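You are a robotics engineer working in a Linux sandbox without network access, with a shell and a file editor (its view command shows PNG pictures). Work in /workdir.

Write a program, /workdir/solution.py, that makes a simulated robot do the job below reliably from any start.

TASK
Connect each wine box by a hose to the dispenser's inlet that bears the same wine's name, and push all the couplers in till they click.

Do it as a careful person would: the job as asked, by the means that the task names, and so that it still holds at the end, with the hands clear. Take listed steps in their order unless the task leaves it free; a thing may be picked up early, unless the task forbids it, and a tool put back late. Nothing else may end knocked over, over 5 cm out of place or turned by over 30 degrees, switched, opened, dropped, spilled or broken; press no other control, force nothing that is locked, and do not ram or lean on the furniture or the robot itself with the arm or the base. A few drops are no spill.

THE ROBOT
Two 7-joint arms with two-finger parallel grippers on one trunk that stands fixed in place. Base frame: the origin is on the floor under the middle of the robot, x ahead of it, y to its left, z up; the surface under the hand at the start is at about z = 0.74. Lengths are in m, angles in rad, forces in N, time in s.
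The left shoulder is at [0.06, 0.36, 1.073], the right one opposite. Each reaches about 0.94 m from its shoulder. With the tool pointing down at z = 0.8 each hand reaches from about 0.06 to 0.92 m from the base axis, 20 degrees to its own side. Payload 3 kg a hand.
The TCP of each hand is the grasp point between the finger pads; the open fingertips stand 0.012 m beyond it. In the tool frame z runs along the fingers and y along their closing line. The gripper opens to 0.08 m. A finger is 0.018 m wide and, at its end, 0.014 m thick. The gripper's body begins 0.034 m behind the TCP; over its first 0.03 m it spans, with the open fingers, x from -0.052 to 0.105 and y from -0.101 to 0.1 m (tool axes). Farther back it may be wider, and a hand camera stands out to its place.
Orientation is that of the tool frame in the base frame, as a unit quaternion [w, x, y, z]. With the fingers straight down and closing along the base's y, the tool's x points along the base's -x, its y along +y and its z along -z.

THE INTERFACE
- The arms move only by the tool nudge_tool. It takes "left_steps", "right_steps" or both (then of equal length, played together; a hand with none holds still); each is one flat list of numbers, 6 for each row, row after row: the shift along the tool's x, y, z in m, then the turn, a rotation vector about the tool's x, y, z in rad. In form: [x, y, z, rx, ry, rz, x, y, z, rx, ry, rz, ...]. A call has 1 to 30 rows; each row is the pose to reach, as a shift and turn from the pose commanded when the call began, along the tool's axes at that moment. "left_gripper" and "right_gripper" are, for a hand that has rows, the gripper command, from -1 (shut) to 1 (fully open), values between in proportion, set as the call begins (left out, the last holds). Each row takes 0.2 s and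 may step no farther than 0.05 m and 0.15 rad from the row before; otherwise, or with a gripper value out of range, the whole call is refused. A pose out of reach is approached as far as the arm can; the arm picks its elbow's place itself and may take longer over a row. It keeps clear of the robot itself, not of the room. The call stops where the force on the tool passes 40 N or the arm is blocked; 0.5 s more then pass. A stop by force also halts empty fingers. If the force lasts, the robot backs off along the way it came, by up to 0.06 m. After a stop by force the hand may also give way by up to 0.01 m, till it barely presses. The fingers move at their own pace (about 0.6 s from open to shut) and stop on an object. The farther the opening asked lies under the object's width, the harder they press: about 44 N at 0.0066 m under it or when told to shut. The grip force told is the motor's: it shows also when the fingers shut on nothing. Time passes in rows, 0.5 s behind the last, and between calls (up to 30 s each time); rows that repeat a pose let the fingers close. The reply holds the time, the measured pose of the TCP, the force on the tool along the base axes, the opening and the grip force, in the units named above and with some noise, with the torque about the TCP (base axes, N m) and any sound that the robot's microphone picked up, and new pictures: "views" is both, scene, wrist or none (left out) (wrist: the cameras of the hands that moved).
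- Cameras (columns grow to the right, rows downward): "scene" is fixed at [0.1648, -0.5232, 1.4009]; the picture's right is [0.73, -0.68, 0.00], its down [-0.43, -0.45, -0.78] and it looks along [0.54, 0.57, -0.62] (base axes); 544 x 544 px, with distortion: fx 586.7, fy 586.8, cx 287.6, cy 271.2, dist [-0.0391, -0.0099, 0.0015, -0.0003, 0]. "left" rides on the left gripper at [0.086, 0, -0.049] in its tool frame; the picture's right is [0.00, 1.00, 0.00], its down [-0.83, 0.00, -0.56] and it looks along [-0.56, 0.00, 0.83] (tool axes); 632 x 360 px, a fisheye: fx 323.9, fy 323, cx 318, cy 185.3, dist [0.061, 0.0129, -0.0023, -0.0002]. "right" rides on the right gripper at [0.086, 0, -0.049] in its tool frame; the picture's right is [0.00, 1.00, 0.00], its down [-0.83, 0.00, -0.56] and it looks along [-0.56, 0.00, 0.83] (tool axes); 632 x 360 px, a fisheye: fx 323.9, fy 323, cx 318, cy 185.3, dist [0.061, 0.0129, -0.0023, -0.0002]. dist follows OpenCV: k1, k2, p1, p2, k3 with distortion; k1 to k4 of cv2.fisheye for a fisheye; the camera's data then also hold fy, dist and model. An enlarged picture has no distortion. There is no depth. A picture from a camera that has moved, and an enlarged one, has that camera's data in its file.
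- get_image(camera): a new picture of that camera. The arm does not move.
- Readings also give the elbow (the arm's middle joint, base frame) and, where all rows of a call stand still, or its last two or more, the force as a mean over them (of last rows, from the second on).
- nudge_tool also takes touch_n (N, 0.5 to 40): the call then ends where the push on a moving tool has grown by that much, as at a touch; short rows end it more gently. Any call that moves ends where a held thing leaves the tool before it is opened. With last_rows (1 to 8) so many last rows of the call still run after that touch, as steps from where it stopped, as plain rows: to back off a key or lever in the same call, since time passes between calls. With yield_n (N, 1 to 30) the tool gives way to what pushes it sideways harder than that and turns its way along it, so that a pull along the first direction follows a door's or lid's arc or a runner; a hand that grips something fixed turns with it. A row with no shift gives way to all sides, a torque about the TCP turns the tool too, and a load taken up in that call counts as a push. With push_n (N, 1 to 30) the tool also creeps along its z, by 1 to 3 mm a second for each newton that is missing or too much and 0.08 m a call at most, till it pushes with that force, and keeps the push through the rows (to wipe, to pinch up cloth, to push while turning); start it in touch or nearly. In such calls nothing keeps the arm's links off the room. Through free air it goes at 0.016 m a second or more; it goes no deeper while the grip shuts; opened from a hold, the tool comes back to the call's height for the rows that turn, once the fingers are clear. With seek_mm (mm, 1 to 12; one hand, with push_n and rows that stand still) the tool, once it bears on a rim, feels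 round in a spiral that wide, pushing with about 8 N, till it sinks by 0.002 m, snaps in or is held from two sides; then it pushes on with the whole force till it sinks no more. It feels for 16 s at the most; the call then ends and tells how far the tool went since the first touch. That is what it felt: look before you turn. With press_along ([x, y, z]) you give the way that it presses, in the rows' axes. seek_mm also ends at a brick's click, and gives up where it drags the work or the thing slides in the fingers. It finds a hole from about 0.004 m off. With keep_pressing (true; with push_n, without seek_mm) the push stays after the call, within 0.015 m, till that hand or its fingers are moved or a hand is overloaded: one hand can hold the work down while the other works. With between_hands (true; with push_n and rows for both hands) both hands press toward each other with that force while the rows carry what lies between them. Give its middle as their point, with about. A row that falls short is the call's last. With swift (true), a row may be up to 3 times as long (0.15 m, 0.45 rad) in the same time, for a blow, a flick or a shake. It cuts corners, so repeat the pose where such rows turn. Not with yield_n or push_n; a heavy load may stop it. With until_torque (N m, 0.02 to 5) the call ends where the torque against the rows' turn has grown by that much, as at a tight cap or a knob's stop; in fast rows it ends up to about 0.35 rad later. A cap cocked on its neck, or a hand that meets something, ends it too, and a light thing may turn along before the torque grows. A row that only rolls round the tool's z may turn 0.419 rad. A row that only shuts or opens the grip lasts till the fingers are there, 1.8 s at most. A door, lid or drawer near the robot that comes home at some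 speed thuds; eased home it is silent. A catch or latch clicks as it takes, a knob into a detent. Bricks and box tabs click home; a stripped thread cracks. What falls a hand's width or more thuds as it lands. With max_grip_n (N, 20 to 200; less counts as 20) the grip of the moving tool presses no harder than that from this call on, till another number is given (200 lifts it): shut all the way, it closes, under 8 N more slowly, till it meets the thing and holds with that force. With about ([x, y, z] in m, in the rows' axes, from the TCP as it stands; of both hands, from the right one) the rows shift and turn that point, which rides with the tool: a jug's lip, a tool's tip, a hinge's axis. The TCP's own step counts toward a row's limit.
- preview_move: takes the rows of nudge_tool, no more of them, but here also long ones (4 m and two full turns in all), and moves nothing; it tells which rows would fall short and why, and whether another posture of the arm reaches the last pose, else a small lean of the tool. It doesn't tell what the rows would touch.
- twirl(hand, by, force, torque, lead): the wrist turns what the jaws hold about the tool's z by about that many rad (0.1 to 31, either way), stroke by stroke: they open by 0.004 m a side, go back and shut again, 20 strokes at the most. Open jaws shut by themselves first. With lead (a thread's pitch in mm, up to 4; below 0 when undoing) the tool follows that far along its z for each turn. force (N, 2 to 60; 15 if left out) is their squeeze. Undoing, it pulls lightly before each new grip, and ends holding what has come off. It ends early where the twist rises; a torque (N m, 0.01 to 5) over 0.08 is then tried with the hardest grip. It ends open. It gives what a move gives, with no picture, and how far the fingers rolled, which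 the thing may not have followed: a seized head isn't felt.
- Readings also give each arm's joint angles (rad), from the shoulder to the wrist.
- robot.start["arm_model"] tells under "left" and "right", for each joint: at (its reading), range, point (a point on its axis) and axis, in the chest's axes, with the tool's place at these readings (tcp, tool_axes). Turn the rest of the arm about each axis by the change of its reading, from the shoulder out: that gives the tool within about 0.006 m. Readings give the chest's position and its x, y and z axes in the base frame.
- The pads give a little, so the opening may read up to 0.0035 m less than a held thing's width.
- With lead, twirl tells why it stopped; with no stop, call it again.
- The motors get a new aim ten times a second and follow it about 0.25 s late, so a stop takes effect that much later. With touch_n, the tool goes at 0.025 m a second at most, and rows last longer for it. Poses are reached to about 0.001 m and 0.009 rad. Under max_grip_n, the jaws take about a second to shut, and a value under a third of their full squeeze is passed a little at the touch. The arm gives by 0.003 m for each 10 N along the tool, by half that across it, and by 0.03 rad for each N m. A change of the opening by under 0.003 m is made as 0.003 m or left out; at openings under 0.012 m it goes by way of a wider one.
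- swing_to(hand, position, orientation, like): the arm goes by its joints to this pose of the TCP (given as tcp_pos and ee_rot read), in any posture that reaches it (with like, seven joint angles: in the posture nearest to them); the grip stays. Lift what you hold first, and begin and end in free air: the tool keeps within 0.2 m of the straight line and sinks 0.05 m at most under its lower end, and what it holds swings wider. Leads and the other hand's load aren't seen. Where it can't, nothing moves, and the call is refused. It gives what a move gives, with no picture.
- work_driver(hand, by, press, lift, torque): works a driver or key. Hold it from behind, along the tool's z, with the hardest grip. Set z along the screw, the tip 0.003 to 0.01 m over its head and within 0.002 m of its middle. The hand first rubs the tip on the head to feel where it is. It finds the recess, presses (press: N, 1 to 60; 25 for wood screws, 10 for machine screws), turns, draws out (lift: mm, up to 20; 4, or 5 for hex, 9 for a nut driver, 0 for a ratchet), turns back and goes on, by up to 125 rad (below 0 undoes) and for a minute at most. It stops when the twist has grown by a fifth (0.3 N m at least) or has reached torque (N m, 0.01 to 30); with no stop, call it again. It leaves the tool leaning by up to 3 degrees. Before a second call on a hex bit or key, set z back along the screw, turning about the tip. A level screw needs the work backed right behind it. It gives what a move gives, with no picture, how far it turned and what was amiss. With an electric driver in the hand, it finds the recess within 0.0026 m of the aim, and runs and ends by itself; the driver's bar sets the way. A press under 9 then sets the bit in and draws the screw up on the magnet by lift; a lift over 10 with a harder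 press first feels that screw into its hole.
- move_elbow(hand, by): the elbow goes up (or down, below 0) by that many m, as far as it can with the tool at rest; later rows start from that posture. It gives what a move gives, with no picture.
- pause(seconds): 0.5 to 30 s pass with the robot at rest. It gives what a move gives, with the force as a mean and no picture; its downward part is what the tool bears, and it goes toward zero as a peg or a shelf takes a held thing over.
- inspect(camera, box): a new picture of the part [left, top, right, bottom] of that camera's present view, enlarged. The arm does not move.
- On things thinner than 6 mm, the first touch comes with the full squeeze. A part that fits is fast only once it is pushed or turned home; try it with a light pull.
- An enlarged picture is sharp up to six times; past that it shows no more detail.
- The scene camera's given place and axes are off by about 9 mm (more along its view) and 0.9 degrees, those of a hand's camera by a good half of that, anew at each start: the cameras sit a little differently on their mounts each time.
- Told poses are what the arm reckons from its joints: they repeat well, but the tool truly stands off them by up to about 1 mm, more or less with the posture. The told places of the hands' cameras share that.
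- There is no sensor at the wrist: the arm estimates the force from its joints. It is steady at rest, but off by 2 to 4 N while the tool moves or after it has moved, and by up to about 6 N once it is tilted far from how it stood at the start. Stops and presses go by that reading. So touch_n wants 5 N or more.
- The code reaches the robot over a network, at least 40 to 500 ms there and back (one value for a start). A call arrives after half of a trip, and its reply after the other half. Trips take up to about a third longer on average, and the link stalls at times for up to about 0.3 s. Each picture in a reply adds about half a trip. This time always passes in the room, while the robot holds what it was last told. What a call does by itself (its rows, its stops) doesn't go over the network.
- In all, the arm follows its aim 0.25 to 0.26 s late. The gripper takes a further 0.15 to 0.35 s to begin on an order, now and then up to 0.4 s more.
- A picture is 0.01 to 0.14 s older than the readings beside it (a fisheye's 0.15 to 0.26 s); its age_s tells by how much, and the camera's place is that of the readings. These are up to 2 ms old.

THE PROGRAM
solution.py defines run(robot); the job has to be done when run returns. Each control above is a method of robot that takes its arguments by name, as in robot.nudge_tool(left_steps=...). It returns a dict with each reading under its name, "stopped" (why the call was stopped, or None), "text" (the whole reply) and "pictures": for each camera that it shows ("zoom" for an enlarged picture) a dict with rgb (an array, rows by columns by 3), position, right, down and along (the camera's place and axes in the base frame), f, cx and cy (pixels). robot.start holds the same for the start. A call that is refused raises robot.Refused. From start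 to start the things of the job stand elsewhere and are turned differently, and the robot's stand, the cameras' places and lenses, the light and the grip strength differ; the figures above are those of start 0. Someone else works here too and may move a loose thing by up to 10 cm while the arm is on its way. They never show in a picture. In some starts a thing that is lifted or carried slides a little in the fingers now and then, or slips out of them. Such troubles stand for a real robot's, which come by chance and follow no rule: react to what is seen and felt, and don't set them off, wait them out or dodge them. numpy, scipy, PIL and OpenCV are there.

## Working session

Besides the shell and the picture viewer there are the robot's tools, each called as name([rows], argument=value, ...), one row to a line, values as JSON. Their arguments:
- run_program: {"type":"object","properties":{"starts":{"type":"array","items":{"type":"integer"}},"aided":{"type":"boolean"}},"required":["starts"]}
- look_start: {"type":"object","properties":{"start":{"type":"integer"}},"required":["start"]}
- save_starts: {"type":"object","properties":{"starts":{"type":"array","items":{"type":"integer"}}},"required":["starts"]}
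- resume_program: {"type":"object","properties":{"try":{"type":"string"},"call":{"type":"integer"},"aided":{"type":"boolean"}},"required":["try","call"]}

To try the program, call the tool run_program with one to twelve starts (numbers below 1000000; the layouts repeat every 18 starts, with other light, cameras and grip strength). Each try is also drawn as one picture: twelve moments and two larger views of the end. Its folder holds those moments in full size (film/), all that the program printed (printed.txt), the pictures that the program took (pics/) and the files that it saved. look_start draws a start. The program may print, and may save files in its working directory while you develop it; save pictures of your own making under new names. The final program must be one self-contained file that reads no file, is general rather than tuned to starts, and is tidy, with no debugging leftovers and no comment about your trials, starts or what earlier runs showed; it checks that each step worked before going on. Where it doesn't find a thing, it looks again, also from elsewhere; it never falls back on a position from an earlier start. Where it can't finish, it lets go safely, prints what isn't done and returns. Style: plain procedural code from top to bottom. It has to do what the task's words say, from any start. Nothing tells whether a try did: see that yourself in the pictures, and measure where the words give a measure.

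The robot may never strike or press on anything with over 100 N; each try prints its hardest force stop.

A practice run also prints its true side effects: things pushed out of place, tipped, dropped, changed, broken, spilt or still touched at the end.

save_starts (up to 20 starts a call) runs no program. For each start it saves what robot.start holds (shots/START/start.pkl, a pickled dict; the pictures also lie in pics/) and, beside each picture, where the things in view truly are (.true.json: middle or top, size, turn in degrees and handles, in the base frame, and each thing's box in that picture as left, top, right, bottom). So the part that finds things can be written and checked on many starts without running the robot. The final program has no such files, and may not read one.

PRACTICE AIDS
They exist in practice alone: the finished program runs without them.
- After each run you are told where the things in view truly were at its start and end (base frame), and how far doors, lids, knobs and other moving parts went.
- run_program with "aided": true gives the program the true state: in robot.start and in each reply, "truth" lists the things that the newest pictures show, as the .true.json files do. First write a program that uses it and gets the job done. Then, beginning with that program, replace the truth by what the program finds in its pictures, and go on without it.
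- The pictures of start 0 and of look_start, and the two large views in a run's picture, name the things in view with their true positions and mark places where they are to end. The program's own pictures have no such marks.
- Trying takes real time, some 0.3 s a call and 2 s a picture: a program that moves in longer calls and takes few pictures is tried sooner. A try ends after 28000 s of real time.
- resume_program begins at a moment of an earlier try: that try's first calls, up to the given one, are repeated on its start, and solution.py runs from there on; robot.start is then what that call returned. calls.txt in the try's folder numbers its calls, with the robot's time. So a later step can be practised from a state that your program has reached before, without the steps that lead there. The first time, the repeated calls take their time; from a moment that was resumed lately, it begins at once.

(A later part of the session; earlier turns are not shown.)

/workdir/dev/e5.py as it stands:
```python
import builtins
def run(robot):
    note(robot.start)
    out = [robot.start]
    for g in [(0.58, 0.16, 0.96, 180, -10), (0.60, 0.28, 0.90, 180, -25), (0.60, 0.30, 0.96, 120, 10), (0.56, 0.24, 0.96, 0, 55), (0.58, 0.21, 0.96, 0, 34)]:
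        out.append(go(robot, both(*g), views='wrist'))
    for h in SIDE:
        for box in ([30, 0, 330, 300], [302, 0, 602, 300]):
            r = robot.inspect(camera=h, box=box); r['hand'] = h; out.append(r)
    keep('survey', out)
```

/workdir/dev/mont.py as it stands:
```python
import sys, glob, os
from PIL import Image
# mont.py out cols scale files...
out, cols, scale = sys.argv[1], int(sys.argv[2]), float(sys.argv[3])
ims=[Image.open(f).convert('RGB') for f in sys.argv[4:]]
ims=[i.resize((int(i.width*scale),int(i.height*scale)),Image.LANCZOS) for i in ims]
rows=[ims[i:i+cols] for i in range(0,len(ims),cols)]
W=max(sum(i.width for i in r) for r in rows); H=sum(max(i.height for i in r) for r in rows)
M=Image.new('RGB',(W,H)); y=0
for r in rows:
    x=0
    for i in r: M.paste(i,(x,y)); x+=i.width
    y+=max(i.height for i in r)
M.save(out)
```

run_program(starts=[0,4], aided=true)

```text
start 0: the program ran to its end; ended at 19 s after 10 calls; force stops 0; side effects: none; picture: runs/008_start0/film.png
truly, at the start (base frame, m): wine hose middle [0.581, -0.015, 0.744]; hose coupler middle [0.563, 0.281, 0.749], turned 4.0 degrees; hose coupler middle [0.6, -0.311, 0.749], turned 4.0 degrees; wine hose middle [0.636, 0.108, 0.744]; hose coupler middle [0.632, 0.404, 0.749], turned 1.0 degrees; hose coupler middle [0.64, -0.189, 0.749], turned 1.0 degrees; wine hose middle [0.719, 0.003, 0.744]; hose coupler middle [0.742, 0.298, 0.749], turned -4.0 degrees; hose coupler middle [0.678, -0.291, 0.749], turned -10.0 degrees; wine hose middle [0.725, 0.087, 0.747]; hose coupler middle [0.721, 0.374, 0.749], turned 177.0 degrees; rose wine box middle [0.838, -0.179, 0.807], turned -90.0 degrees
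truly, at the end (base frame, m): wine hose middle [0.581, -0.015, 0.744]; hose coupler middle [0.563, 0.281, 0.749], turned 4.0 degrees; hose coupler middle [0.6, -0.311, 0.749], turned 4.0 degrees; wine hose middle [0.636, 0.108, 0.744]; hose coupler middle [0.632, 0.404, 0.749], turned 1.0 degrees; hose coupler middle [0.64, -0.189, 0.749], turned 1.0 degrees; wine hose middle [0.719, 0.003, 0.744]; hose coupler middle [0.742, 0.298, 0.749], turned -4.0 degrees; hose coupler middle [0.678, -0.291, 0.749], turned -10.0 degrees; wine hose middle [0.725, 0.087, 0.747]; hose coupler middle [0.721, 0.374, 0.749], turned 177.0 degrees; rose wine box middle [0.838, -0.179, 0.807], turned -90.0 degrees; tawny wine box middle [0.86, -0.32, 0.807], turned -96.0 degrees; red wine box middle [0.875, 0.28, 0.807], turned -90.0 degrees; white wine box middle [0.867, 0.418, 0.807], turned -86.0 degrees
left [  0.58   0.16   0.96 180.   -10.     0.  ] err [-0.3 -0.5 -0.6] 0.3 F [-0.5, 1.9, -0.3] gap 0.0801 q [0.187, 0.115, 0.19, 2.286, -0.147, 0.588, 0.489] 
right [   0.58   -0.16    0.96 -180.    -10.      0.  ] err [-0.3  0.4  0. ] 0.2 F [0.9, -0.4, -0.1] gap 0.0801 q [0.166, 0.113, 0.211, 2.288, -0.157, 0.586, 0.496] 
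left [  0.6    0.28   0.9  180.   -25.     0.  ] err [-0.5  0.7  1.3] 0.2 F [-0.4, 1.5, 3.5] gap 0.0801 q [0.155, 0.204, -0.087, 2.48, -0.565, 0.026, 0.637] 
right [   0.6    -0.28    0.9  -180.    -25.      0.  ] err [-0.4 -1.1 -0.2] 0.4 F [1.0, -0.7, -1.1] gap 0.0801 q [0.15, 0.208, -0.086, 2.478, -0.588, 0.016, 0.653] 
left [  0.6    0.3    0.96 120.    10.     0.  ] err [ 0.8  0.3 -0.5] 0.2 F [1.5, 0.8, 1.4] gap 0.0801 q [-0.3, 0.202, 0.461, 2.117, -0.276, 0.97, -0.719] 
right [   0.6    -0.3     0.96 -120.     10.      0.  ] err [0.8 1.  0.6] 0.3 F [-0.4, -0.3, -1.6] gap 0.0801 q [-0.316, 0.206, 0.48, 2.112, -0.281, 0.981, -0.709] 
left [ 0.56  0.24  0.96  0.   55.    0.  ] err [-0.2 -0.5 -0.2] 0.2 F [0.2, 4.0, 4.0] gap 0.0801 q [-0.216, -0.012, 0.433, 2.47, -2.562, 0.312, -0.428] 
right [ 0.56 -0.24  0.96  0.   55.    0.  ] err [ 0.5  0.3 -0.1] 0.2 F [1.0, -0.8, -0.5] gap 0.0801 q [-0.232, -0.012, 0.449, 2.468, -2.552, 0.314, -0.435] 
left [ 0.58  0.21  0.96  0.   34.    0.  ] err [ 0.2  1.2 -0.1] 0.2 F [1.2, 3.7, 1.6] gap 0.0801 q [-0.218, 0.066, 0.382, 2.452, -1.229, 0.119, -1.796] 
right [ 0.58 -0.21  0.96  0.   34.    0.  ] err [-0.7 -0.3  0.1] 0.1 F [0.6, -1.1, -0.4] gap 0.0801 q [-0.234, 0.065, 0.401, 2.454, -1.234, 0.122, -1.784]

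start 4: the program ran to its end; ended at 16 s after 10 calls; force stops 0; side effects: none; picture: runs/008_start4/film.png
truly, at the start (base frame, m): wine hose middle [0.579, -0.027, 0.744]; hose coupler middle [0.593, 0.269, 0.749], turned -3.0 degrees; hose coupler middle [0.566, -0.323, 0.749], turned -3.0 degrees; wine hose middle [0.61, 0.112, 0.745]; hose coupler middle [0.612, 0.409, 0.749], turned 2.0 degrees; hose coupler middle [0.64, -0.182, 0.749], turned 2.0 degrees; wine hose middle [0.645, -0.022, 0.744]; hose coupler middle [0.648, 0.27, 0.749], turned 9.0 degrees; hose coupler middle [0.615, -0.314, 0.749], turned 0.0 degrees; wine hose middle [0.748, 0.15, 0.744]; hose coupler middle [0.742, 0.447, 0.749], turned 1.0 degrees; hose coupler middle [0.754, -0.146, 0.749], turned 1.0 degrees; red wine box middle [0.851, 0.276, 0.807], turned -96.0 degrees; white wine box middle [0.86, 0.407, 0.807], turned -93.0 degrees; tawny wine box middle [0.842, -0.314, 0.807], turned -92.0 degrees; rose wine box middle [0.866, -0.187, 0.807], turned -90.0 degrees
truly, at the end (base frame, m): wine hose middle [0.579, -0.027, 0.744]; hose coupler middle [0.593, 0.269, 0.749], turned -3.0 degrees; hose coupler middle [0.566, -0.323, 0.749], turned -3.0 degrees; wine hose middle [0.61, 0.112, 0.745]; hose coupler middle [0.612, 0.409, 0.749], turned 2.0 degrees; hose coupler middle [0.64, -0.182, 0.749], turned 2.0 degrees; wine hose middle [0.645, -0.022, 0.744]; hose coupler middle [0.648, 0.27, 0.749], turned 9.0 degrees; hose coupler middle [0.615, -0.314, 0.749], turned 0.0 degrees; wine hose middle [0.748, 0.15, 0.744]; hose coupler middle [0.742, 0.447, 0.749], turned 1.0 degrees; hose coupler middle [0.754, -0.146, 0.749], turned 1.0 degrees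; red wine box middle [0.851, 0.276, 0.807], turned -96.0 degrees; tawny wine box middle [0.842, -0.314, 0.807], turned -92.0 degrees; rose wine box middle [0.866, -0.187, 0.807], turned -90.0 degrees; white wine box middle [0.86, 0.407, 0.807], turned -93.0 degrees
left [  0.58   0.16   0.96 180.   -10.     0.  ] err [ 0.  -1.  -0.4] 0.1 F [0.3, 0.5, 0.8] gap 0.0801 q [0.202, 0.115, 0.175, 2.288, -0.152, 0.583, 0.496] 
right [   0.58   -0.16    0.96 -180.    -10.      0.  ] err [-0.6  0.2 -0.1] 0.2 F [0.6, -2.2, 1.0] gap 0.0801 q [0.253, 0.112, 0.122, 2.288, -0.143, 0.585, 0.49] 
left [  0.6    0.28   0.9  180.   -25.     0.  ] err [0.1 0.1 0.3] 0.3 F [-0.4, 0.4, 2.1] gap 0.0801 q [0.154, 0.206, -0.082, 2.48, -0.532, 0.023, 0.606] 
right [   0.6    -0.28    0.9  -180.    -25.      0.  ] err [ 0.2  0.  -0.2] 0.5 F [-0.8, -2.9, 0.1] gap 0.0801 q [0.194, 0.209, -0.115, 2.485, -0.483, 0.01, 0.565] 
left [  0.6    0.3    0.96 120.    10.     0.  ] err [0.  0.7 0.4] 0.3 F [0.3, 0.5, 1.0] gap 0.0801 q [-0.281, 0.199, 0.442, 2.115, -0.271, 0.979, -0.723] 
right [   0.6    -0.3     0.96 -120.     10.      0.  ] err [ 0.6 -0.3  0.5] 0.5 F [0.6, -1.4, -2.2] gap 0.0801 q [-0.244, 0.197, 0.405, 2.114, -0.264, 0.979, -0.723] 
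left [ 0.56  0.24  0.96  0.   55.    0.  ] err [ 1.1 -0.7  0.6] 0.4 F [-0.6, 1.9, 0.4] gap 0.0801 q [-0.197, -0.012, 0.414, 2.468, -2.562, 0.319, -0.426] 
right [ 0.56 -0.24  0.96  0.   55.    0.  ] err [ 0.7  0.7 -0.3] 0.1 F [-1.3, -3.1, 0.4] gap 0.0801 q [-0.162, -0.01, 0.38, 2.468, -2.559, 0.318, -0.431] 
left [ 0.58  0.21  0.96  0.   34.    0.  ] err [-0.3  0.1 -1.3] 0.3 F [0.2, 2.2, 1.3] gap 0.0801 q [-0.199, 0.066, 0.368, 2.454, -1.229, 0.124, -1.785] 
right [ 0.58 -0.21  0.96  0.   34.    0.  ] err [-0.6  0.  -0.2] 0.4 F [0.0, -2.5, -0.9] gap 0.0801 q [-0.166, 0.063, 0.337, 2.454, -1.229, 0.124, -1.784]
```

```bash
cd /workdir; cd runs/008_start0/pics; python3 ../../../dev/mont.py /workdir/v/a.png 4 0.65 $(ls *left.png *right.png | sort | tail -n +3) ../film/11* ../film/07* *zoom.png
```

```text
(no output)
```

View /workdir/v/a.png

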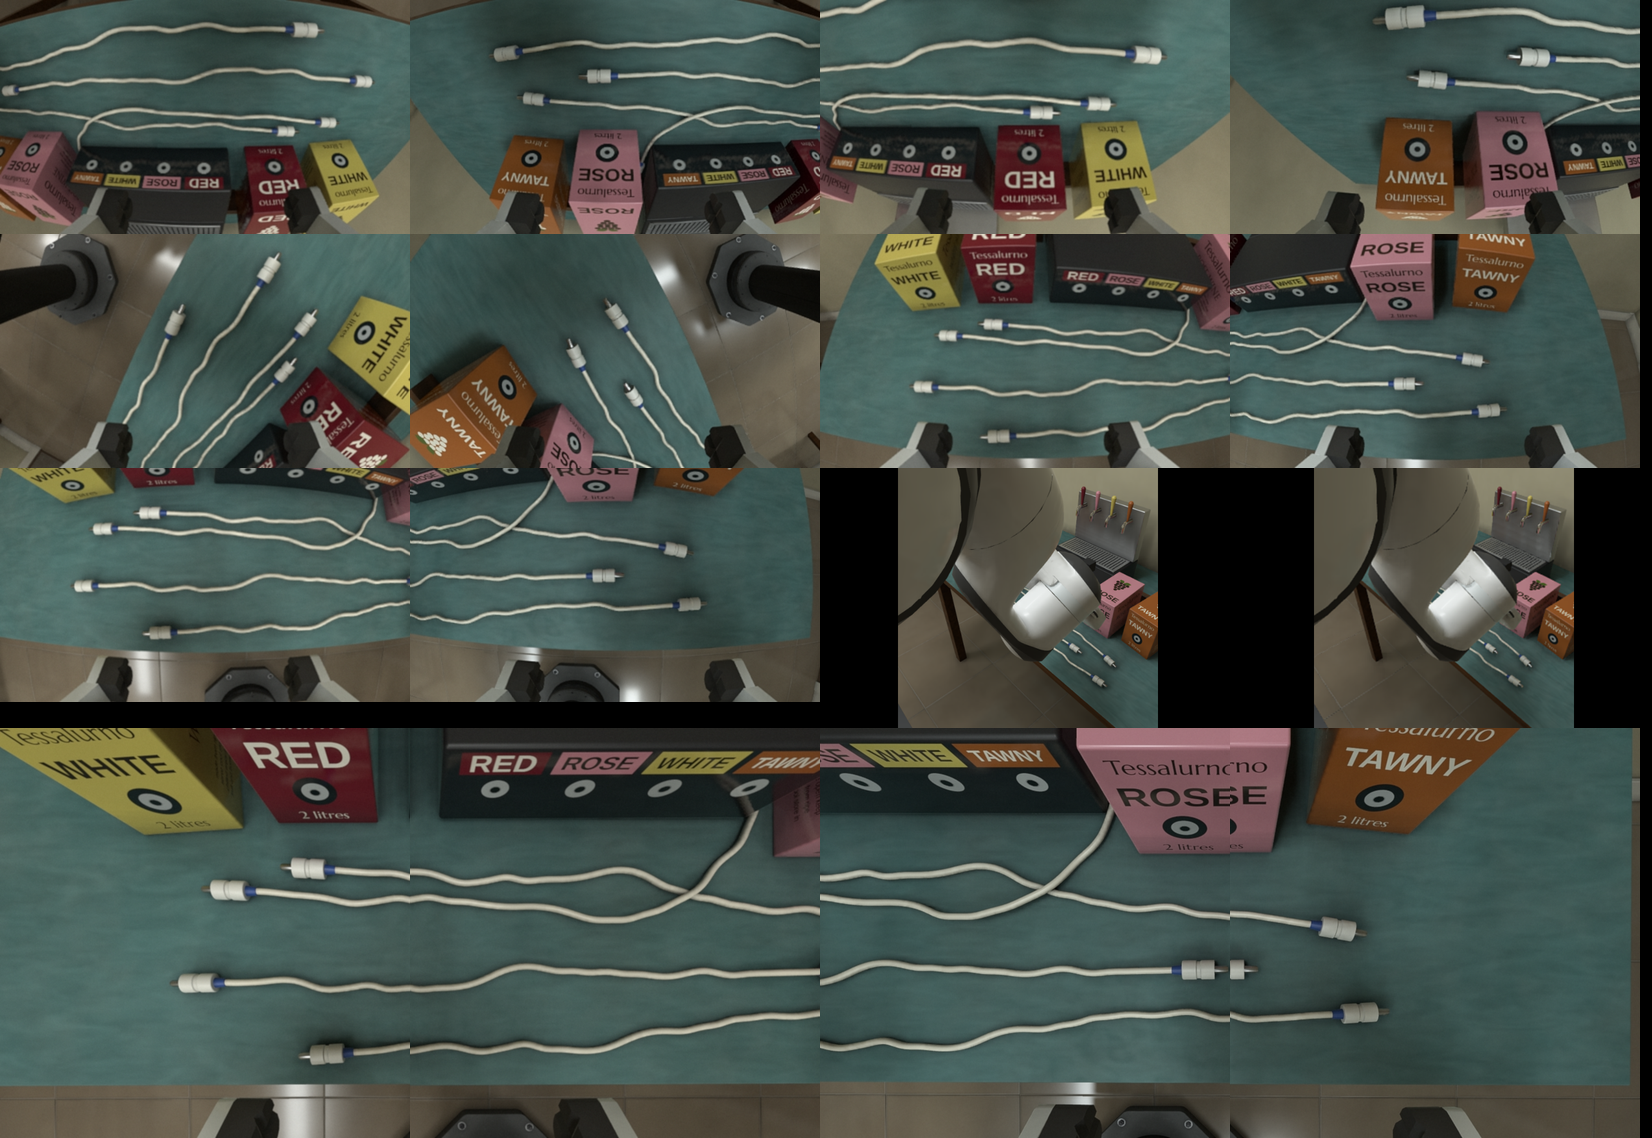

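```bash
cd /workdir; python3 - <<'EOF'
s=open('dev/e5.py').read()
s=s.replace("import builtins\n","def print(*a, **k): pass\n")
s=s.replace("(0.58, 0.21, 0.96, 0, 34)","(0.58, 0.21, 1.0, 0, 45)")
open('dev/e5.py','w').write(s)
EOF
cat dev/base.py dev/e5.py > solution.py
```

```text
(no output)
```

run_program(starts=[1,2,3,5,6,7,8,9], aided=true)

```text
start 1: the program ran to its end; ended at 20 s after 10 calls; force stops 0; side effects: none; picture: runs/009_start1/film.png
truly, at the start (base frame, m): wine hose middle [0.563, -0.006, 0.744]; hose coupler middle [0.565, 0.291, 0.749], turned 0.0 degrees; hose coupler middle [0.561, -0.302, 0.749], turned 0.0 degrees; wine hose middle [0.634, 0.071, 0.746]; hose coupler middle [0.584, 0.36, 0.749], turned 4.0 degrees; hose coupler middle [0.749, -0.199, 0.749], turned 24.0 degrees; wine hose middle [0.653, -0.055, 0.745]; hose coupler middle [0.699, 0.237, 0.749], turned -25.0 degrees; hose coupler middle [0.624, -0.35, 0.749], turned -6.0 degrees; wine hose middle [0.692, 0.047, 0.744]; hose coupler middle [0.645, 0.34, 0.749], turned 8.0 degrees; hose coupler middle [0.731, -0.246, 0.749], turned 8.0 degrees; white wine box middle [0.835, 0.377, 0.807], turned -83.0 degrees; red wine box middle [0.872, 0.233, 0.807], turned -91.0 degrees; rose wine box middle [0.858, -0.216, 0.807], turned -91.0 degrees
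truly, at the end (base frame, m): wine hose middle [0.563, -0.006, 0.744]; hose coupler middle [0.565, 0.291, 0.749], turned 0.0 degrees; hose coupler middle [0.561, -0.302, 0.749], turned 0.0 degrees; wine hose middle [0.634, 0.071, 0.746]; hose coupler middle [0.584, 0.36, 0.749], turned 4.0 degrees; hose coupler middle [0.749, -0.199, 0.749], turned 24.0 degrees; wine hose middle [0.653, -0.055, 0.745]; hose coupler middle [0.699, 0.237, 0.749], turned -25.0 degrees; hose coupler middle [0.624, -0.35, 0.749], turned -6.0 degrees; wine hose middle [0.692, 0.047, 0.744]; hose coupler middle [0.645, 0.34, 0.749], turned 8.0 degrees; hose coupler middle [0.731, -0.246, 0.749], turned 8.0 degrees; rose wine box middle [0.858, -0.216, 0.807], turned -91.0 degrees; red wine box middle [0.872, 0.233, 0.807], turned -91.0 degrees; white wine box middle [0.835, 0.377, 0.807], turned -83.0 degrees; tawny wine box middle [0.86, -0.363, 0.807], turned -91.0 degrees

start 2: the program ran to its end; ended at 19 s after 10 calls; force stops 0; side effects: none; picture: runs/009_start2/film.png
truly, at the start (base frame, m): wine hose middle [0.631, -0.181, 0.746]; hose coupler middle [0.768, 0.066, 0.749], turned -48.0 degrees; hose coupler middle [0.625, -0.463, 0.749], turned 16.0 degrees; wine hose middle [0.717, 0.085, 0.744]; hose coupler middle [0.695, 0.38, 0.749], turned 4.0 degrees; hose coupler middle [0.74, -0.21, 0.749], turned 4.0 degrees; wine hose middle [0.671, -0.136, 0.746]; hose coupler middle [0.639, 0.159, 0.749], turned 5.0 degrees; hose coupler middle [0.688, -0.432, 0.749], turned -2.0 degrees; wine hose middle [0.627, -0.015, 0.745]; hose coupler middle [0.646, 0.277, 0.749], turned 5.0 degrees; hose coupler middle [0.524, -0.284, 0.749], turned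 -39.0 degrees; white wine box middle [0.84, 0.317, 0.807], turned -75.0 degrees; red wine box middle [0.875, 0.18, 0.807], turned -90.0 degrees
truly, at the end (base frame, m): wine hose middle [0.631, -0.181, 0.746]; hose coupler middle [0.768, 0.066, 0.749], turned -48.0 degrees; hose coupler middle [0.625, -0.463, 0.749], turned 16.0 degrees; wine hose middle [0.717, 0.085, 0.744]; hose coupler middle [0.695, 0.38, 0.749], turned 4.0 degrees; hose coupler middle [0.74, -0.21, 0.749], turned 4.0 degrees; wine hose middle [0.671, -0.136, 0.746]; hose coupler middle [0.639, 0.159, 0.749], turned 5.0 degrees; hose coupler middle [0.688, -0.432, 0.749], turned -2.0 degrees; wine hose middle [0.627, -0.015, 0.745]; hose coupler middle [0.646, 0.277, 0.749], turned 5.0 degrees; hose coupler middle [0.524, -0.284, 0.749], turned -39.0 degrees; white wine box middle [0.84, 0.317, 0.807], turned -75.0 degrees; rose wine box middle [0.868, -0.274, 0.807], turned -89.0 degrees; red wine box middle [0.875, 0.18, 0.807], turned -90.0 degrees; tawny wine box middle [0.868, -0.402, 0.807], turned -86.0 degrees

start 3: the program ran to its end; ended at 20 s after 10 calls; force stops 0; side effects: none; picture: runs/009_start3/film.png
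truly, at the start (base frame, m): wine hose middle [0.586, -0.004, 0.745]; hose coupler middle [0.602, 0.291, 0.749], turned -8.0 degrees; hose coupler middle [0.596, -0.299, 0.749], turned 2.0 degrees; wine hose middle [0.582, 0.071, 0.746]; hose coupler middle [0.575, 0.365, 0.749], turned -3.0 degrees; hose coupler middle [0.648, -0.216, 0.749], turned 20.0 degrees; wine hose middle [0.668, 0.04, 0.744]; hose coupler middle [0.675, 0.337, 0.749], turned -1.0 degrees; hose coupler middle [0.666, -0.257, 0.749], turned 2.0 degrees; wine hose middle [0.701, 0.111, 0.744]; hose coupler middle [0.694, 0.408, 0.749], turned 1.0 degrees; hose coupler middle [0.708, -0.185, 0.749], turned 1.0 degrees; tawny wine box middle [0.817, -0.323, 0.807], turned -98.0 degrees; rose wine box middle [0.87, -0.175, 0.807], turned -90.0 degrees
truly, at the end (base frame, m): wine hose middle [0.586, -0.004, 0.745]; hose coupler middle [0.602, 0.291, 0.749], turned -8.0 degrees; hose coupler middle [0.596, -0.299, 0.749], turned 2.0 degrees; wine hose middle [0.582, 0.071, 0.746]; hose coupler middle [0.575, 0.365, 0.749], turned -3.0 degrees; hose coupler middle [0.648, -0.216, 0.749], turned 20.0 degrees; wine hose middle [0.668, 0.04, 0.744]; hose coupler middle [0.675, 0.337, 0.749], turned -1.0 degrees; hose coupler middle [0.666, -0.257, 0.749], turned 2.0 degrees; wine hose middle [0.701, 0.111, 0.744]; hose coupler middle [0.694, 0.408, 0.749], turned 1.0 degrees; hose coupler middle [0.708, -0.185, 0.749], turned 1.0 degrees; tawny wine box middle [0.817, -0.323, 0.807], turned -98.0 degrees; rose wine box middle [0.87, -0.175, 0.807], turned -90.0 degrees; red wine box middle [0.868, 0.271, 0.807], turned -86.0 degrees; white wine box middle [0.844, 0.432, 0.807], turned -60.0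 degrees

start 5: the program ran to its end; ended at 19 s after 10 calls; force stops 0; side effects: none; picture: runs/009_start5/film.png
truly, at the start (base frame, m): wine hose middle [0.577, -0.09, 0.744]; hose coupler middle [0.585, 0.207, 0.749], turned -1.0 degrees; hose coupler middle [0.569, -0.386, 0.749], turned -1.0 degrees; wine hose middle [0.613, 0.0, 0.744]; hose coupler middle [0.598, 0.296, 0.749], turned 3.0 degrees; hose coupler middle [0.628, -0.296, 0.749], turned 3.0 degrees; wine hose middle [0.713, -0.107, 0.744]; hose coupler middle [0.664, 0.182, 0.749], turned 14.0 degrees; hose coupler middle [0.679, -0.394, 0.749], turned -23.0 degrees; wine hose middle [0.691, -0.087, 0.745]; hose coupler middle [0.728, 0.208, 0.749], turned -6.0 degrees; hose coupler middle [0.639, -0.379, 0.749], turned -12.0 degrees; white wine box middle [0.855, 0.319, 0.807], turned -78.0 degrees; red wine box middle [0.85, 0.17, 0.807], turned -92.0 degrees; rose wine box middle [0.849, -0.271, 0.807], turned -86.0 degrees
truly, at the end (base frame, m): wine hose middle [0.577, -0.09, 0.744]; hose coupler middle [0.585, 0.207, 0.749], turned -1.0 degrees; hose coupler middle [0.569, -0.386, 0.749], turned -1.0 degrees; wine hose middle [0.613, 0.0, 0.744]; hose coupler middle [0.598, 0.296, 0.749], turned 3.0 degrees; hose coupler middle [0.628, -0.296, 0.749], turned 3.0 degrees; wine hose middle [0.713, -0.107, 0.744]; hose coupler middle [0.664, 0.182, 0.749], turned 14.0 degrees; hose coupler middle [0.679, -0.394, 0.749], turned -23.0 degrees; wine hose middle [0.691, -0.087, 0.745]; hose coupler middle [0.728, 0.208, 0.749], turned -6.0 degrees; hose coupler middle [0.639, -0.379, 0.749], turned -12.0 degrees; red wine box middle [0.85, 0.17, 0.807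], turned -92.0 degrees; rose wine box middle [0.849, -0.271, 0.807], turned -86.0 degrees; white wine box middle [0.855, 0.319, 0.807], turned -78.0 degrees; tawny wine box middle [0.875, -0.41, 0.807], turned -90.0 degrees

start 6: the program ran to its end; ended at 20 s after 10 calls; force stops 0; side effects: none; picture: runs/009_start6/film.png
truly, at the start (base frame, m): wine hose middle [0.594, 0.006, 0.744]; hose coupler middle [0.596, 0.302, 0.749], turned 0.0 degrees; hose coupler middle [0.591, -0.291, 0.749], turned 0.0 degrees; wine hose middle [0.648, 0.108, 0.744]; hose coupler middle [0.664, 0.404, 0.749], turned -3.0 degrees; hose coupler middle [0.634, -0.188, 0.749], turned -3.0 degrees; wine hose middle [0.662, 0.033, 0.744]; hose coupler middle [0.673, 0.329, 0.749], turned -2.0 degrees; hose coupler middle [0.652, -0.264, 0.749], turned -2.0 degrees; wine hose middle [0.721, 0.11, 0.744]; hose coupler middle [0.708, 0.406, 0.749], turned 2.0 degrees; hose coupler middle [0.734, -0.186, 0.749], turned 2.0 degrees; rose wine box middle [0.85, -0.175, 0.807], turned -87.0 degrees; tawny wine box middle [0.826, -0.315, 0.807], turned -92.0 degrees; red wine box middle [0.863, 0.28, 0.807], turned -90.0 degrees
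truly, at the end (base frame, m): wine hose middle [0.594, 0.006, 0.744]; hose coupler middle [0.596, 0.302, 0.749], turned 0.0 degrees; hose coupler middle [0.591, -0.291, 0.749], turned 0.0 degrees; wine hose middle [0.648, 0.108, 0.744]; hose coupler middle [0.664, 0.404, 0.749], turned -3.0 degrees; hose coupler middle [0.634, -0.188, 0.749], turned -3.0 degrees; wine hose middle [0.662, 0.033, 0.744]; hose coupler middle [0.673, 0.329, 0.749], turned -2.0 degrees; hose coupler middle [0.652, -0.264, 0.749], turned -2.0 degrees; wine hose middle [0.721, 0.11, 0.744]; hose coupler middle [0.708, 0.406, 0.749], turned 2.0 degrees; hose coupler middle [0.734, -0.186, 0.749], turned 2.0 degrees; tawny wine box middle [0.826, -0.315, 0.807], turned -92.0 degrees; rose wine box middle [0.85, -0.175, 0.807], turned -87.0 degrees; red wine box middle [0.863, 0.28, 0.807], turned -90.0 degrees; white wine box middle [0.843, 0.409, 0.807], turned -84.0 degrees

start 7: the program ran to its end; ended at 20 s after 10 calls; force stops 0; side effects: none; picture: runs/009_start7/film.png
truly, at the start (base frame, m): wine hose middle [0.566, 0.055, 0.744]; hose coupler middle [0.575, 0.352, 0.749], turned -2.0 degrees; hose coupler middle [0.557, -0.241, 0.749], turned -2.0 degrees; wine hose middle [0.661, -0.022, 0.744]; hose coupler middle [0.612, 0.27, 0.749], turned 9.0 degrees; hose coupler middle [0.713, -0.314, 0.749], turned 5.0 degrees; wine hose middle [0.677, -0.066, 0.746]; hose coupler middle [0.689, 0.229, 0.749], turned 5.0 degrees; hose coupler middle [0.652, -0.361, 0.749], turned -2.0 degrees; wine hose middle [0.713, 0.159, 0.744]; hose coupler middle [0.708, 0.456, 0.749], turned 1.0 degrees; hose coupler middle [0.717, -0.137, 0.749], turned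 1.0 degrees; tawny wine box middle [0.847, -0.298, 0.807], turned -89.0 degrees; rose wine box middle [0.875, -0.18, 0.807], turned -90.0 degrees
truly, at the end (base frame, m): wine hose middle [0.566, 0.055, 0.744]; hose coupler middle [0.575, 0.352, 0.749], turned -2.0 degrees; hose coupler middle [0.557, -0.241, 0.749], turned -2.0 degrees; wine hose middle [0.661, -0.022, 0.744]; hose coupler middle [0.612, 0.27, 0.749], turned 9.0 degrees; hose coupler middle [0.713, -0.314, 0.749], turned 5.0 degrees; wine hose middle [0.677, -0.066, 0.746]; hose coupler middle [0.689, 0.229, 0.749], turned 5.0 degrees; hose coupler middle [0.652, -0.361, 0.749], turned -2.0 degrees; wine hose middle [0.713, 0.159, 0.744]; hose coupler middle [0.708, 0.456, 0.749], turned 1.0 degrees; hose coupler middle [0.717, -0.137, 0.749], turned 1.0 degrees; tawny wine box middle [0.847, -0.298, 0.807], turned -89.0 degrees; red wine box middle [0.852, 0.283, 0.807], turned -91.0 degrees; rose wine box middle [0.875, -0.18, 0.807], turned -90.0 degrees; white wine box middle [0.867, 0.418, 0.807], turned -89.0 degrees

start 8: the program ran to its end; ended at 16 s after 10 calls; force stops 0; side effects: none; picture: runs/009_start8/film.png
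truly, at the start (base frame, m): wine hose middle [0.613, -0.056, 0.744]; hose coupler middle [0.579, 0.239, 0.749], turned 7.0 degrees; hose coupler middle [0.65, -0.35, 0.749], turned 8.0 degrees; wine hose middle [0.645, 0.142, 0.744]; hose coupler middle [0.641, 0.438, 0.749], turned 0.0 degrees; hose coupler middle [0.674, -0.153, 0.749], turned 12.0 degrees; wine hose middle [0.72, -0.015, 0.745]; hose coupler middle [0.678, 0.276, 0.749], turned 18.0 degrees; hose coupler middle [0.726, -0.31, 0.749], turned 1.0 degrees; wine hose middle [0.74, 0.099, 0.745]; hose coupler middle [0.742, 0.396, 0.749], turned 1.0 degrees; hose coupler middle [0.75, -0.196, 0.749], turned 4.0 degrees
truly, at the end (base frame, m): wine hose middle [0.613, -0.056, 0.744]; hose coupler middle [0.579, 0.239, 0.749], turned 7.0 degrees; hose coupler middle [0.65, -0.35, 0.749], turned 8.0 degrees; wine hose middle [0.645, 0.142, 0.744]; hose coupler middle [0.641, 0.438, 0.749], turned 0.0 degrees; hose coupler middle [0.674, -0.153, 0.749], turned 12.0 degrees; wine hose middle [0.72, -0.015, 0.745]; hose coupler middle [0.678, 0.276, 0.749], turned 18.0 degrees; hose coupler middle [0.726, -0.31, 0.749], turned 1.0 degrees; wine hose middle [0.74, 0.099, 0.745]; hose coupler middle [0.742, 0.396, 0.749], turned 1.0 degrees; hose coupler middle [0.75, -0.196, 0.749], turned 4.0 degrees; red wine box middle [0.853, 0.265, 0.807], turned -90.0 degrees; tawny wine box middle [0.847, -0.311, 0.807], turned -90.0 degrees; rose wine box middle [0.875, -0.18, 0.807], turned -90.0 degrees; white wine box middle [0.875, 0.41, 0.807], turned -90.0 degrees

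start 9: the program ran to its end; ended at 18 s after 10 calls; force stops 0; side effects: none; picture: runs/009_start9/film.png
truly, at the start (base frame, m): wine hose middle [0.558, -0.078, 0.744]; hose coupler middle [0.559, 0.219, 0.749], turned 0.0 degrees; hose coupler middle [0.558, -0.374, 0.749], turned 0.0 degrees; wine hose middle [0.619, -0.087, 0.744]; hose coupler middle [0.606, 0.209, 0.749], turned 3.0 degrees; hose coupler middle [0.632, -0.383, 0.749], turned 3.0 degrees; wine hose middle [0.664, -0.001, 0.744]; hose coupler middle [0.667, 0.296, 0.749], turned -1.0 degrees; hose coupler middle [0.661, -0.297, 0.749], turned -1.0 degrees; wine hose middle [0.73, 0.041, 0.744]; hose coupler middle [0.757, 0.336, 0.749], turned -5.0 degrees; hose coupler middle [0.703, -0.254, 0.749], turned -5.0 degrees; red wine box middle [0.849, 0.225, 0.807], turned -84.0 degrees; white wine box middle [0.874, 0.363, 0.807], turned -88.0 degrees; rose wine box middle [0.834, -0.231, 0.807], turned -95.0 degrees
truly, at the end (base frame, m): wine hose middle [0.558, -0.078, 0.744]; hose coupler middle [0.559, 0.219, 0.749], turned 0.0 degrees; hose coupler middle [0.558, -0.374, 0.749], turned 0.0 degrees; wine hose middle [0.619, -0.087, 0.744]; hose coupler middle [0.606, 0.209, 0.749], turned 3.0 degrees; hose coupler middle [0.632, -0.383, 0.749], turned 3.0 degrees; wine hose middle [0.664, -0.001, 0.744]; hose coupler middle [0.667, 0.296, 0.749], turned -1.0 degrees; hose coupler middle [0.661, -0.297, 0.749], turned -1.0 degrees; wine hose middle [0.73, 0.041, 0.744]; hose coupler middle [0.757, 0.336, 0.749], turned -5.0 degrees; hose coupler middle [0.703, -0.254, 0.749], turned -5.0 degrees; rose wine box middle [0.834, -0.231, 0.807], turned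 -95.0 degrees; red wine box middle [0.849, 0.225, 0.807], turned -84.0 degrees; tawny wine box middle [0.84, -0.381, 0.807], turned -101.0 degrees; white wine box middle [0.874, 0.363, 0.807], turned -88.0 degrees
```

run_program(starts=[10,11,12,13,14,15,16,17], aided=true)

```text
start 10: the program ran to its end; ended at 15 s after 10 calls; force stops 0; side effects: none; picture: runs/010_start10/film.png
truly, at the start (base frame, m): wine hose middle [0.634, -0.074, 0.744]; hose coupler middle [0.586, 0.219, 0.749], turned 9.0 degrees; hose coupler middle [0.682, -0.367, 0.749], turned 9.0 degrees; wine hose middle [0.589, 0.055, 0.744]; hose coupler middle [0.577, 0.351, 0.749], turned 2.0 degrees; hose coupler middle [0.602, -0.241, 0.749], turned 2.0 degrees; wine hose middle [0.66, 0.112, 0.744]; hose coupler middle [0.671, 0.408, 0.749], turned -2.0 degrees; hose coupler middle [0.648, -0.185, 0.749], turned -9.0 degrees; wine hose middle [0.711, 0.035, 0.744]; hose coupler middle [0.693, 0.331, 0.749], turned 3.0 degrees; hose coupler middle [0.728, -0.261, 0.749], turned 3.0 degrees; rose wine box middle [0.843, -0.178, 0.807], turned -88.0 degrees; tawny wine box middle [0.869, -0.311, 0.807], turned -94.0 degrees
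truly, at the end (base frame, m): wine hose middle [0.634, -0.074, 0.744]; hose coupler middle [0.586, 0.219, 0.749], turned 9.0 degrees; hose coupler middle [0.682, -0.367, 0.749], turned 9.0 degrees; wine hose middle [0.589, 0.055, 0.744]; hose coupler middle [0.577, 0.351, 0.749], turned 2.0 degrees; hose coupler middle [0.602, -0.241, 0.749], turned 2.0 degrees; wine hose middle [0.66, 0.112, 0.744]; hose coupler middle [0.671, 0.408, 0.749], turned -2.0 degrees; hose coupler middle [0.648, -0.185, 0.749], turned -9.0 degrees; wine hose middle [0.711, 0.035, 0.744]; hose coupler middle [0.693, 0.331, 0.749], turned 3.0 degrees; hose coupler middle [0.728, -0.261, 0.749], turned 3.0 degrees; rose wine box middle [0.843, -0.178, 0.807], turned -88.0 degrees; red wine box middle [0.863, 0.276, 0.807], turned -89.0 degrees; tawny wine box middle [0.869, -0.311, 0.807], turned -94.0 degrees; white wine box middle [0.848, 0.42, 0.807], turned -86.0 degrees

start 11: the program ran to its end; ended at 15 s after 10 calls; force stops 0; side effects: none; picture: runs/010_start11/film.png
truly, at the start (base frame, m): wine hose middle [0.665, -0.082, 0.747]; hose coupler middle [0.741, 0.196, 0.749], turned -39.0 degrees; hose coupler middle [0.657, -0.377, 0.749], turned 1.0 degrees; wine hose middle [0.645, 0.124, 0.744]; hose coupler middle [0.649, 0.42, 0.749], turned -1.0 degrees; hose coupler middle [0.626, -0.171, 0.749], turned -9.0 degrees; wine hose middle [0.7, -0.005, 0.744]; hose coupler middle [0.662, 0.289, 0.749], turned 12.0 degrees; hose coupler middle [0.73, -0.301, 0.749], turned 5.0 degrees; wine hose middle [0.676, 0.079, 0.749]; hose coupler middle [0.689, 0.367, 0.749], turned -165.0 degrees; hose coupler middle [0.565, -0.189, 0.749], turned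 -31.0 degrees; rose wine box middle [0.868, -0.182, 0.807], turned -95.0 degrees; tawny wine box middle [0.875, -0.31, 0.807], turned -90.0 degrees
truly, at the end (base frame, m): wine hose middle [0.665, -0.082, 0.747]; hose coupler middle [0.741, 0.196, 0.749], turned -39.0 degrees; hose coupler middle [0.657, -0.377, 0.749], turned 1.0 degrees; wine hose middle [0.645, 0.124, 0.744]; hose coupler middle [0.649, 0.42, 0.749], turned -1.0 degrees; hose coupler middle [0.626, -0.171, 0.749], turned -9.0 degrees; wine hose middle [0.7, -0.005, 0.744]; hose coupler middle [0.662, 0.289, 0.749], turned 12.0 degrees; hose coupler middle [0.73, -0.301, 0.749], turned 5.0 degrees; wine hose middle [0.676, 0.079, 0.749]; hose coupler middle [0.689, 0.367, 0.749], turned -165.0 degrees; hose coupler middle [0.565, -0.189, 0.749], turned -31.0 degrees; rose wine box middle [0.868, -0.182, 0.807], turned -95.0 degrees; red wine box middle [0.865, 0.271, 0.807], turned -93.0 degrees; tawny wine box middle [0.875, -0.31, 0.807], turned -90.0 degrees; white wine box middle [0.848, 0.453, 0.807], turned -61.0 degrees

start 12: the program ran to its end; ended at 18 s after 10 calls; force stops 0; side effects: none; picture: runs/010_start12/film.png
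truly, at the start (base frame, m): wine hose middle [0.598, -0.015, 0.744]; hose coupler middle [0.584, 0.281, 0.749], turned 3.0 degrees; hose coupler middle [0.613, -0.311, 0.749], turned 3.0 degrees; wine hose middle [0.625, 0.144, 0.744]; hose coupler middle [0.605, 0.44, 0.749], turned 4.0 degrees; hose coupler middle [0.644, -0.152, 0.749], turned 4.0 degrees; wine hose middle [0.654, 0.066, 0.744]; hose coupler middle [0.644, 0.362, 0.749], turned 2.0 degrees; hose coupler middle [0.665, -0.23, 0.749], turned 2.0 degrees; wine hose middle [0.717, 0.107, 0.744]; hose coupler middle [0.699, 0.403, 0.749], turned 3.0 degrees; hose coupler middle [0.735, -0.189, 0.749], turned 3.0 degrees; rose wine box middle [0.872, -0.173, 0.807], turned -85.0 degrees; tawny wine box middle [0.848, -0.337, 0.807], turned -125.0 degrees
truly, at the end (base frame, m): wine hose middle [0.598, -0.015, 0.744]; hose coupler middle [0.584, 0.281, 0.749], turned 3.0 degrees; hose coupler middle [0.613, -0.311, 0.749], turned 3.0 degrees; wine hose middle [0.625, 0.144, 0.744]; hose coupler middle [0.605, 0.44, 0.749], turned 4.0 degrees; hose coupler middle [0.644, -0.152, 0.749], turned 4.0 degrees; wine hose middle [0.654, 0.066, 0.744]; hose coupler middle [0.644, 0.362, 0.749], turned 2.0 degrees; hose coupler middle [0.665, -0.23, 0.749], turned 2.0 degrees; wine hose middle [0.717, 0.107, 0.744]; hose coupler middle [0.699, 0.403, 0.749], turned 3.0 degrees; hose coupler middle [0.735, -0.189, 0.749], turned 3.0 degrees; red wine box middle [0.861, 0.284, 0.807], turned -89.0 degrees; rose wine box middle [0.872, -0.173, 0.807], turned -85.0 degrees; tawny wine box middle [0.848, -0.337, 0.807], turned -125.0 degrees; white wine box middle [0.875, 0.41, 0.807], turned -89.0 degrees

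start 13: the program ran to its end; ended at 18 s after 10 calls; force stops 0; side effects: none; picture: runs/010_start13/film.png
truly, at the start (base frame, m): wine hose middle [0.6, -0.106, 0.744]; hose coupler middle [0.582, 0.189, 0.749], turned -1.0 degrees; hose coupler middle [0.633, -0.4, 0.749], turned 3.0 degrees; wine hose middle [0.615, 0.04, 0.745]; hose coupler middle [0.629, 0.336, 0.749], turned -1.0 degrees; hose coupler middle [0.568, -0.251, 0.749], turned -27.0 degrees; wine hose middle [0.672, 0.03, 0.744]; hose coupler middle [0.672, 0.327, 0.749], turned 0.0 degrees; hose coupler middle [0.672, -0.267, 0.749], turned 0.0 degrees; wine hose middle [0.703, 0.103, 0.744]; hose coupler middle [0.7, 0.4, 0.749], turned 0.0 degrees; hose coupler middle [0.705, -0.193, 0.749], turned 0.0 degrees; red wine box middle [0.875, 0.28, 0.807], turned -90.0 degrees; white wine box middle [0.851, 0.399, 0.807], turned -90.0 degrees; tawny wine box middle [0.839, -0.343, 0.807], turned -108.0 degrees; rose wine box middle [0.858, -0.18, 0.807], turned -89.0 degrees
truly, at the end (base frame, m): wine hose middle [0.6, -0.106, 0.744]; hose coupler middle [0.582, 0.189, 0.749], turned -1.0 degrees; hose coupler middle [0.633, -0.4, 0.749], turned 3.0 degrees; wine hose middle [0.615, 0.04, 0.745]; hose coupler middle [0.629, 0.336, 0.749], turned -1.0 degrees; hose coupler middle [0.568, -0.251, 0.749], turned -27.0 degrees; wine hose middle [0.672, 0.03, 0.744]; hose coupler middle [0.672, 0.327, 0.749], turned 0.0 degrees; hose coupler middle [0.672, -0.267, 0.749], turned 0.0 degrees; wine hose middle [0.703, 0.103, 0.744]; hose coupler middle [0.7, 0.4, 0.749], turned 0.0 degrees; hose coupler middle [0.705, -0.193, 0.749], turned 0.0 degrees;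 rose wine box middle [0.858, -0.18, 0.807], turned -89.0 degrees; tawny wine box middle [0.839, -0.343, 0.807], turned -108.0 degrees; red wine box middle [0.875, 0.28, 0.807], turned -90.0 degrees; white wine box middle [0.851, 0.399, 0.807], turned -90.0 degrees

start 14: the program ran to its end; ended at 16 s after 10 calls; force stops 0; side effects: none; picture: runs/010_start14/film.png
truly, at the start (base frame, m): wine hose middle [0.563, 0.082, 0.744]; hose coupler middle [0.565, 0.378, 0.749], turned 0.0 degrees; hose coupler middle [0.561, -0.215, 0.749], turned 0.0 degrees; wine hose middle [0.605, -0.036, 0.744]; hose coupler middle [0.63, 0.259, 0.749], turned -5.0 degrees; hose coupler middle [0.581, -0.332, 0.749], turned -5.0 degrees; wine hose middle [0.66, -0.08, 0.744]; hose coupler middle [0.681, 0.216, 0.749], turned -4.0 degrees; hose coupler middle [0.64, -0.376, 0.749], turned -4.0 degrees; wine hose middle [0.699, 0.061, 0.744]; hose coupler middle [0.708, 0.358, 0.749], turned -2.0 degrees; hose coupler middle [0.69, -0.235, 0.749], turned -2.0 degrees
truly, at the end (base frame, m): wine hose middle [0.563, 0.082, 0.744]; hose coupler middle [0.565, 0.378, 0.749], turned 0.0 degrees; hose coupler middle [0.561, -0.215, 0.749], turned 0.0 degrees; wine hose middle [0.605, -0.036, 0.744]; hose coupler middle [0.63, 0.259, 0.749], turned -5.0 degrees; hose coupler middle [0.581, -0.332, 0.749], turned -5.0 degrees; wine hose middle [0.66, -0.08, 0.744]; hose coupler middle [0.681, 0.216, 0.749], turned -4.0 degrees; hose coupler middle [0.64, -0.376, 0.749], turned -4.0 degrees; wine hose middle [0.699, 0.061, 0.744]; hose coupler middle [0.708, 0.358, 0.749], turned -2.0 degrees; hose coupler middle [0.69, -0.235, 0.749], turned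 -2.0 degrees; red wine box middle [0.831, 0.273, 0.807], turned -87.0 degrees; tawny wine box middle [0.858, -0.308, 0.807], turned -86.0 degrees; rose wine box middle [0.875, -0.185, 0.807], turned -91.0 degrees; white wine box middle [0.833, 0.405, 0.807], turned -89.0 degrees

start 15: the program ran to its end; ended at 21 s after 10 calls; force stops 0; side effects: none; picture: runs/010_start15/film.png
truly, at the start (base frame, m): wine hose middle [0.565, -0.001, 0.744]; hose coupler middle [0.57, 0.296, 0.749], turned -1.0 degrees; hose coupler middle [0.561, -0.297, 0.749], turned -1.0 degrees; wine hose middle [0.629, 0.067, 0.744]; hose coupler middle [0.634, 0.364, 0.749], turned -1.0 degrees; hose coupler middle [0.624, -0.229, 0.749], turned -1.0 degrees; wine hose middle [0.66, -0.069, 0.744]; hose coupler middle [0.687, 0.227, 0.749], turned -5.0 degrees; hose coupler middle [0.633, -0.364, 0.749], turned -5.0 degrees; wine hose middle [0.718, 0.14, 0.744]; hose coupler middle [0.715, 0.437, 0.749], turned 0.0 degrees; hose coupler middle [0.721, -0.156, 0.749], turned 1.0 degrees; rose wine box middle [0.861, -0.178, 0.807], turned -84.0 degrees; tawny wine box middle [0.861, -0.316, 0.807], turned -91.0 degrees
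truly, at the end (base frame, m): wine hose middle [0.565, -0.001, 0.744]; hose coupler middle [0.57, 0.296, 0.749], turned -1.0 degrees; hose coupler middle [0.561, -0.297, 0.749], turned -1.0 degrees; wine hose middle [0.629, 0.067, 0.744]; hose coupler middle [0.634, 0.364, 0.749], turned -1.0 degrees; hose coupler middle [0.624, -0.229, 0.749], turned -1.0 degrees; wine hose middle [0.66, -0.069, 0.744]; hose coupler middle [0.687, 0.227, 0.749], turned -5.0 degrees; hose coupler middle [0.633, -0.364, 0.749], turned -5.0 degrees; wine hose middle [0.718, 0.14, 0.744]; hose coupler middle [0.715, 0.437, 0.749], turned 0.0 degrees; hose coupler middle [0.721, -0.156, 0.749], turned 1.0 degrees; rose wine box middle [0.861, -0.178, 0.807], turned -84.0 degrees; tawny wine box middle [0.861, -0.316, 0.807], turned -91.0 degrees; red wine box middle [0.875, 0.28, 0.807], turned -90.0 degrees; white wine box middle [0.843, 0.414, 0.807], turned -80.0 degrees

start 16: the program ran to its end; ended at 15 s after 10 calls; force stops 0; side effects: none; picture: runs/010_start16/film.png
truly, at the start (base frame, m): wine hose middle [0.555, 0.013, 0.745]; hose coupler middle [0.591, 0.3, 0.75], turned -29.0 degrees; hose coupler middle [0.568, -0.28, 0.749], turned -1.0 degrees; wine hose middle [0.584, 0.126, 0.744]; hose coupler middle [0.562, 0.42, 0.749], turned -1.0 degrees; hose coupler middle [0.61, -0.168, 0.749], turned 5.0 degrees; wine hose middle [0.663, -0.059, 0.744]; hose coupler middle [0.672, 0.237, 0.749], turned -2.0 degrees; hose coupler middle [0.654, -0.356, 0.749], turned -2.0 degrees; wine hose middle [0.736, 0.082, 0.744]; hose coupler middle [0.736, 0.378, 0.749], turned 0.0 degrees; hose coupler middle [0.736, -0.215, 0.749], turned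 0.0 degrees; tawny wine box middle [0.866, -0.326, 0.807], turned -94.0 degrees; rose wine box middle [0.869, -0.18, 0.807], turned -89.0 degrees; red wine box middle [0.838, 0.272, 0.807], turned -87.0 degrees
truly, at the end (base frame, m): wine hose middle [0.555, 0.013, 0.745]; hose coupler middle [0.591, 0.3, 0.75], turned -29.0 degrees; hose coupler middle [0.568, -0.28, 0.749], turned -1.0 degrees; wine hose middle [0.584, 0.126, 0.744]; hose coupler middle [0.562, 0.42, 0.749], turned -1.0 degrees; hose coupler middle [0.61, -0.168, 0.749], turned 5.0 degrees; wine hose middle [0.663, -0.059, 0.744]; hose coupler middle [0.672, 0.237, 0.749], turned -2.0 degrees; hose coupler middle [0.654, -0.356, 0.749], turned -2.0 degrees; wine hose middle [0.736, 0.082, 0.744]; hose coupler middle [0.736, 0.378, 0.749], turned 0.0 degrees; hose coupler middle [0.736, -0.215, 0.749], turned 0.0 degrees; red wine box middle [0.838, 0.272, 0.807], turned -87.0 degrees; rose wine box middle [0.869, -0.18, 0.807], turned -89.0 degrees; tawny wine box middle [0.866, -0.326, 0.807], turned -94.0 degrees; white wine box middle [0.874, 0.414, 0.807], turned -88.0 degrees

start 17: the program ran to its end; ended at 16 s after 10 calls; force stops 0; side effects: none; picture: runs/010_start17/film.png
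truly, at the start (base frame, m): wine hose middle [0.599, -0.064, 0.744]; hose coupler middle [0.595, 0.233, 0.749], turned 1.0 degrees; hose coupler middle [0.603, -0.36, 0.749], turned 1.0 degrees; wine hose middle [0.652, 0.066, 0.744]; hose coupler middle [0.676, 0.362, 0.749], turned -5.0 degrees; hose coupler middle [0.628, -0.229, 0.749], turned -5.0 degrees; wine hose middle [0.688, -0.11, 0.744]; hose coupler middle [0.677, 0.187, 0.749], turned 2.0 degrees; hose coupler middle [0.7, -0.406, 0.749], turned 2.0 degrees; wine hose middle [0.72, 0.045, 0.744]; hose coupler middle [0.726, 0.341, 0.749], turned -1.0 degrees; hose coupler middle [0.712, -0.252, 0.749], turned -1.0 degrees; rose wine box middle [0.838, -0.226, 0.807], turned -102.0 degrees; tawny wine box middle [0.832, -0.381, 0.807], turned -100.0 degrees; red wine box middle [0.853, 0.227, 0.807], turned -90.0 degrees
truly, at the end (base frame, m): wine hose middle [0.599, -0.064, 0.744]; hose coupler middle [0.595, 0.233, 0.749], turned 1.0 degrees; hose coupler middle [0.603, -0.36, 0.749], turned 1.0 degrees; wine hose middle [0.652, 0.066, 0.744]; hose coupler middle [0.676, 0.362, 0.749], turned -5.0 degrees; hose coupler middle [0.628, -0.229, 0.749], turned -5.0 degrees; wine hose middle [0.688, -0.11, 0.744]; hose coupler middle [0.677, 0.187, 0.749], turned 2.0 degrees; hose coupler middle [0.7, -0.406, 0.749], turned 2.0 degrees; wine hose middle [0.72, 0.045, 0.744]; hose coupler middle [0.726, 0.341, 0.749], turned -1.0 degrees; hose coupler middle [0.712, -0.252, 0.749], turned -1.0 degrees; rose wine box middle [0.838, -0.226, 0.807], turned -102.0 degrees; red wine box middle [0.853, 0.227, 0.807], turned -90.0 degrees; tawny wine box middle [0.832, -0.381, 0.807], turned -100.0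 degrees; white wine box middle [0.852, 0.373, 0.807], turned -73.0 degrees
```

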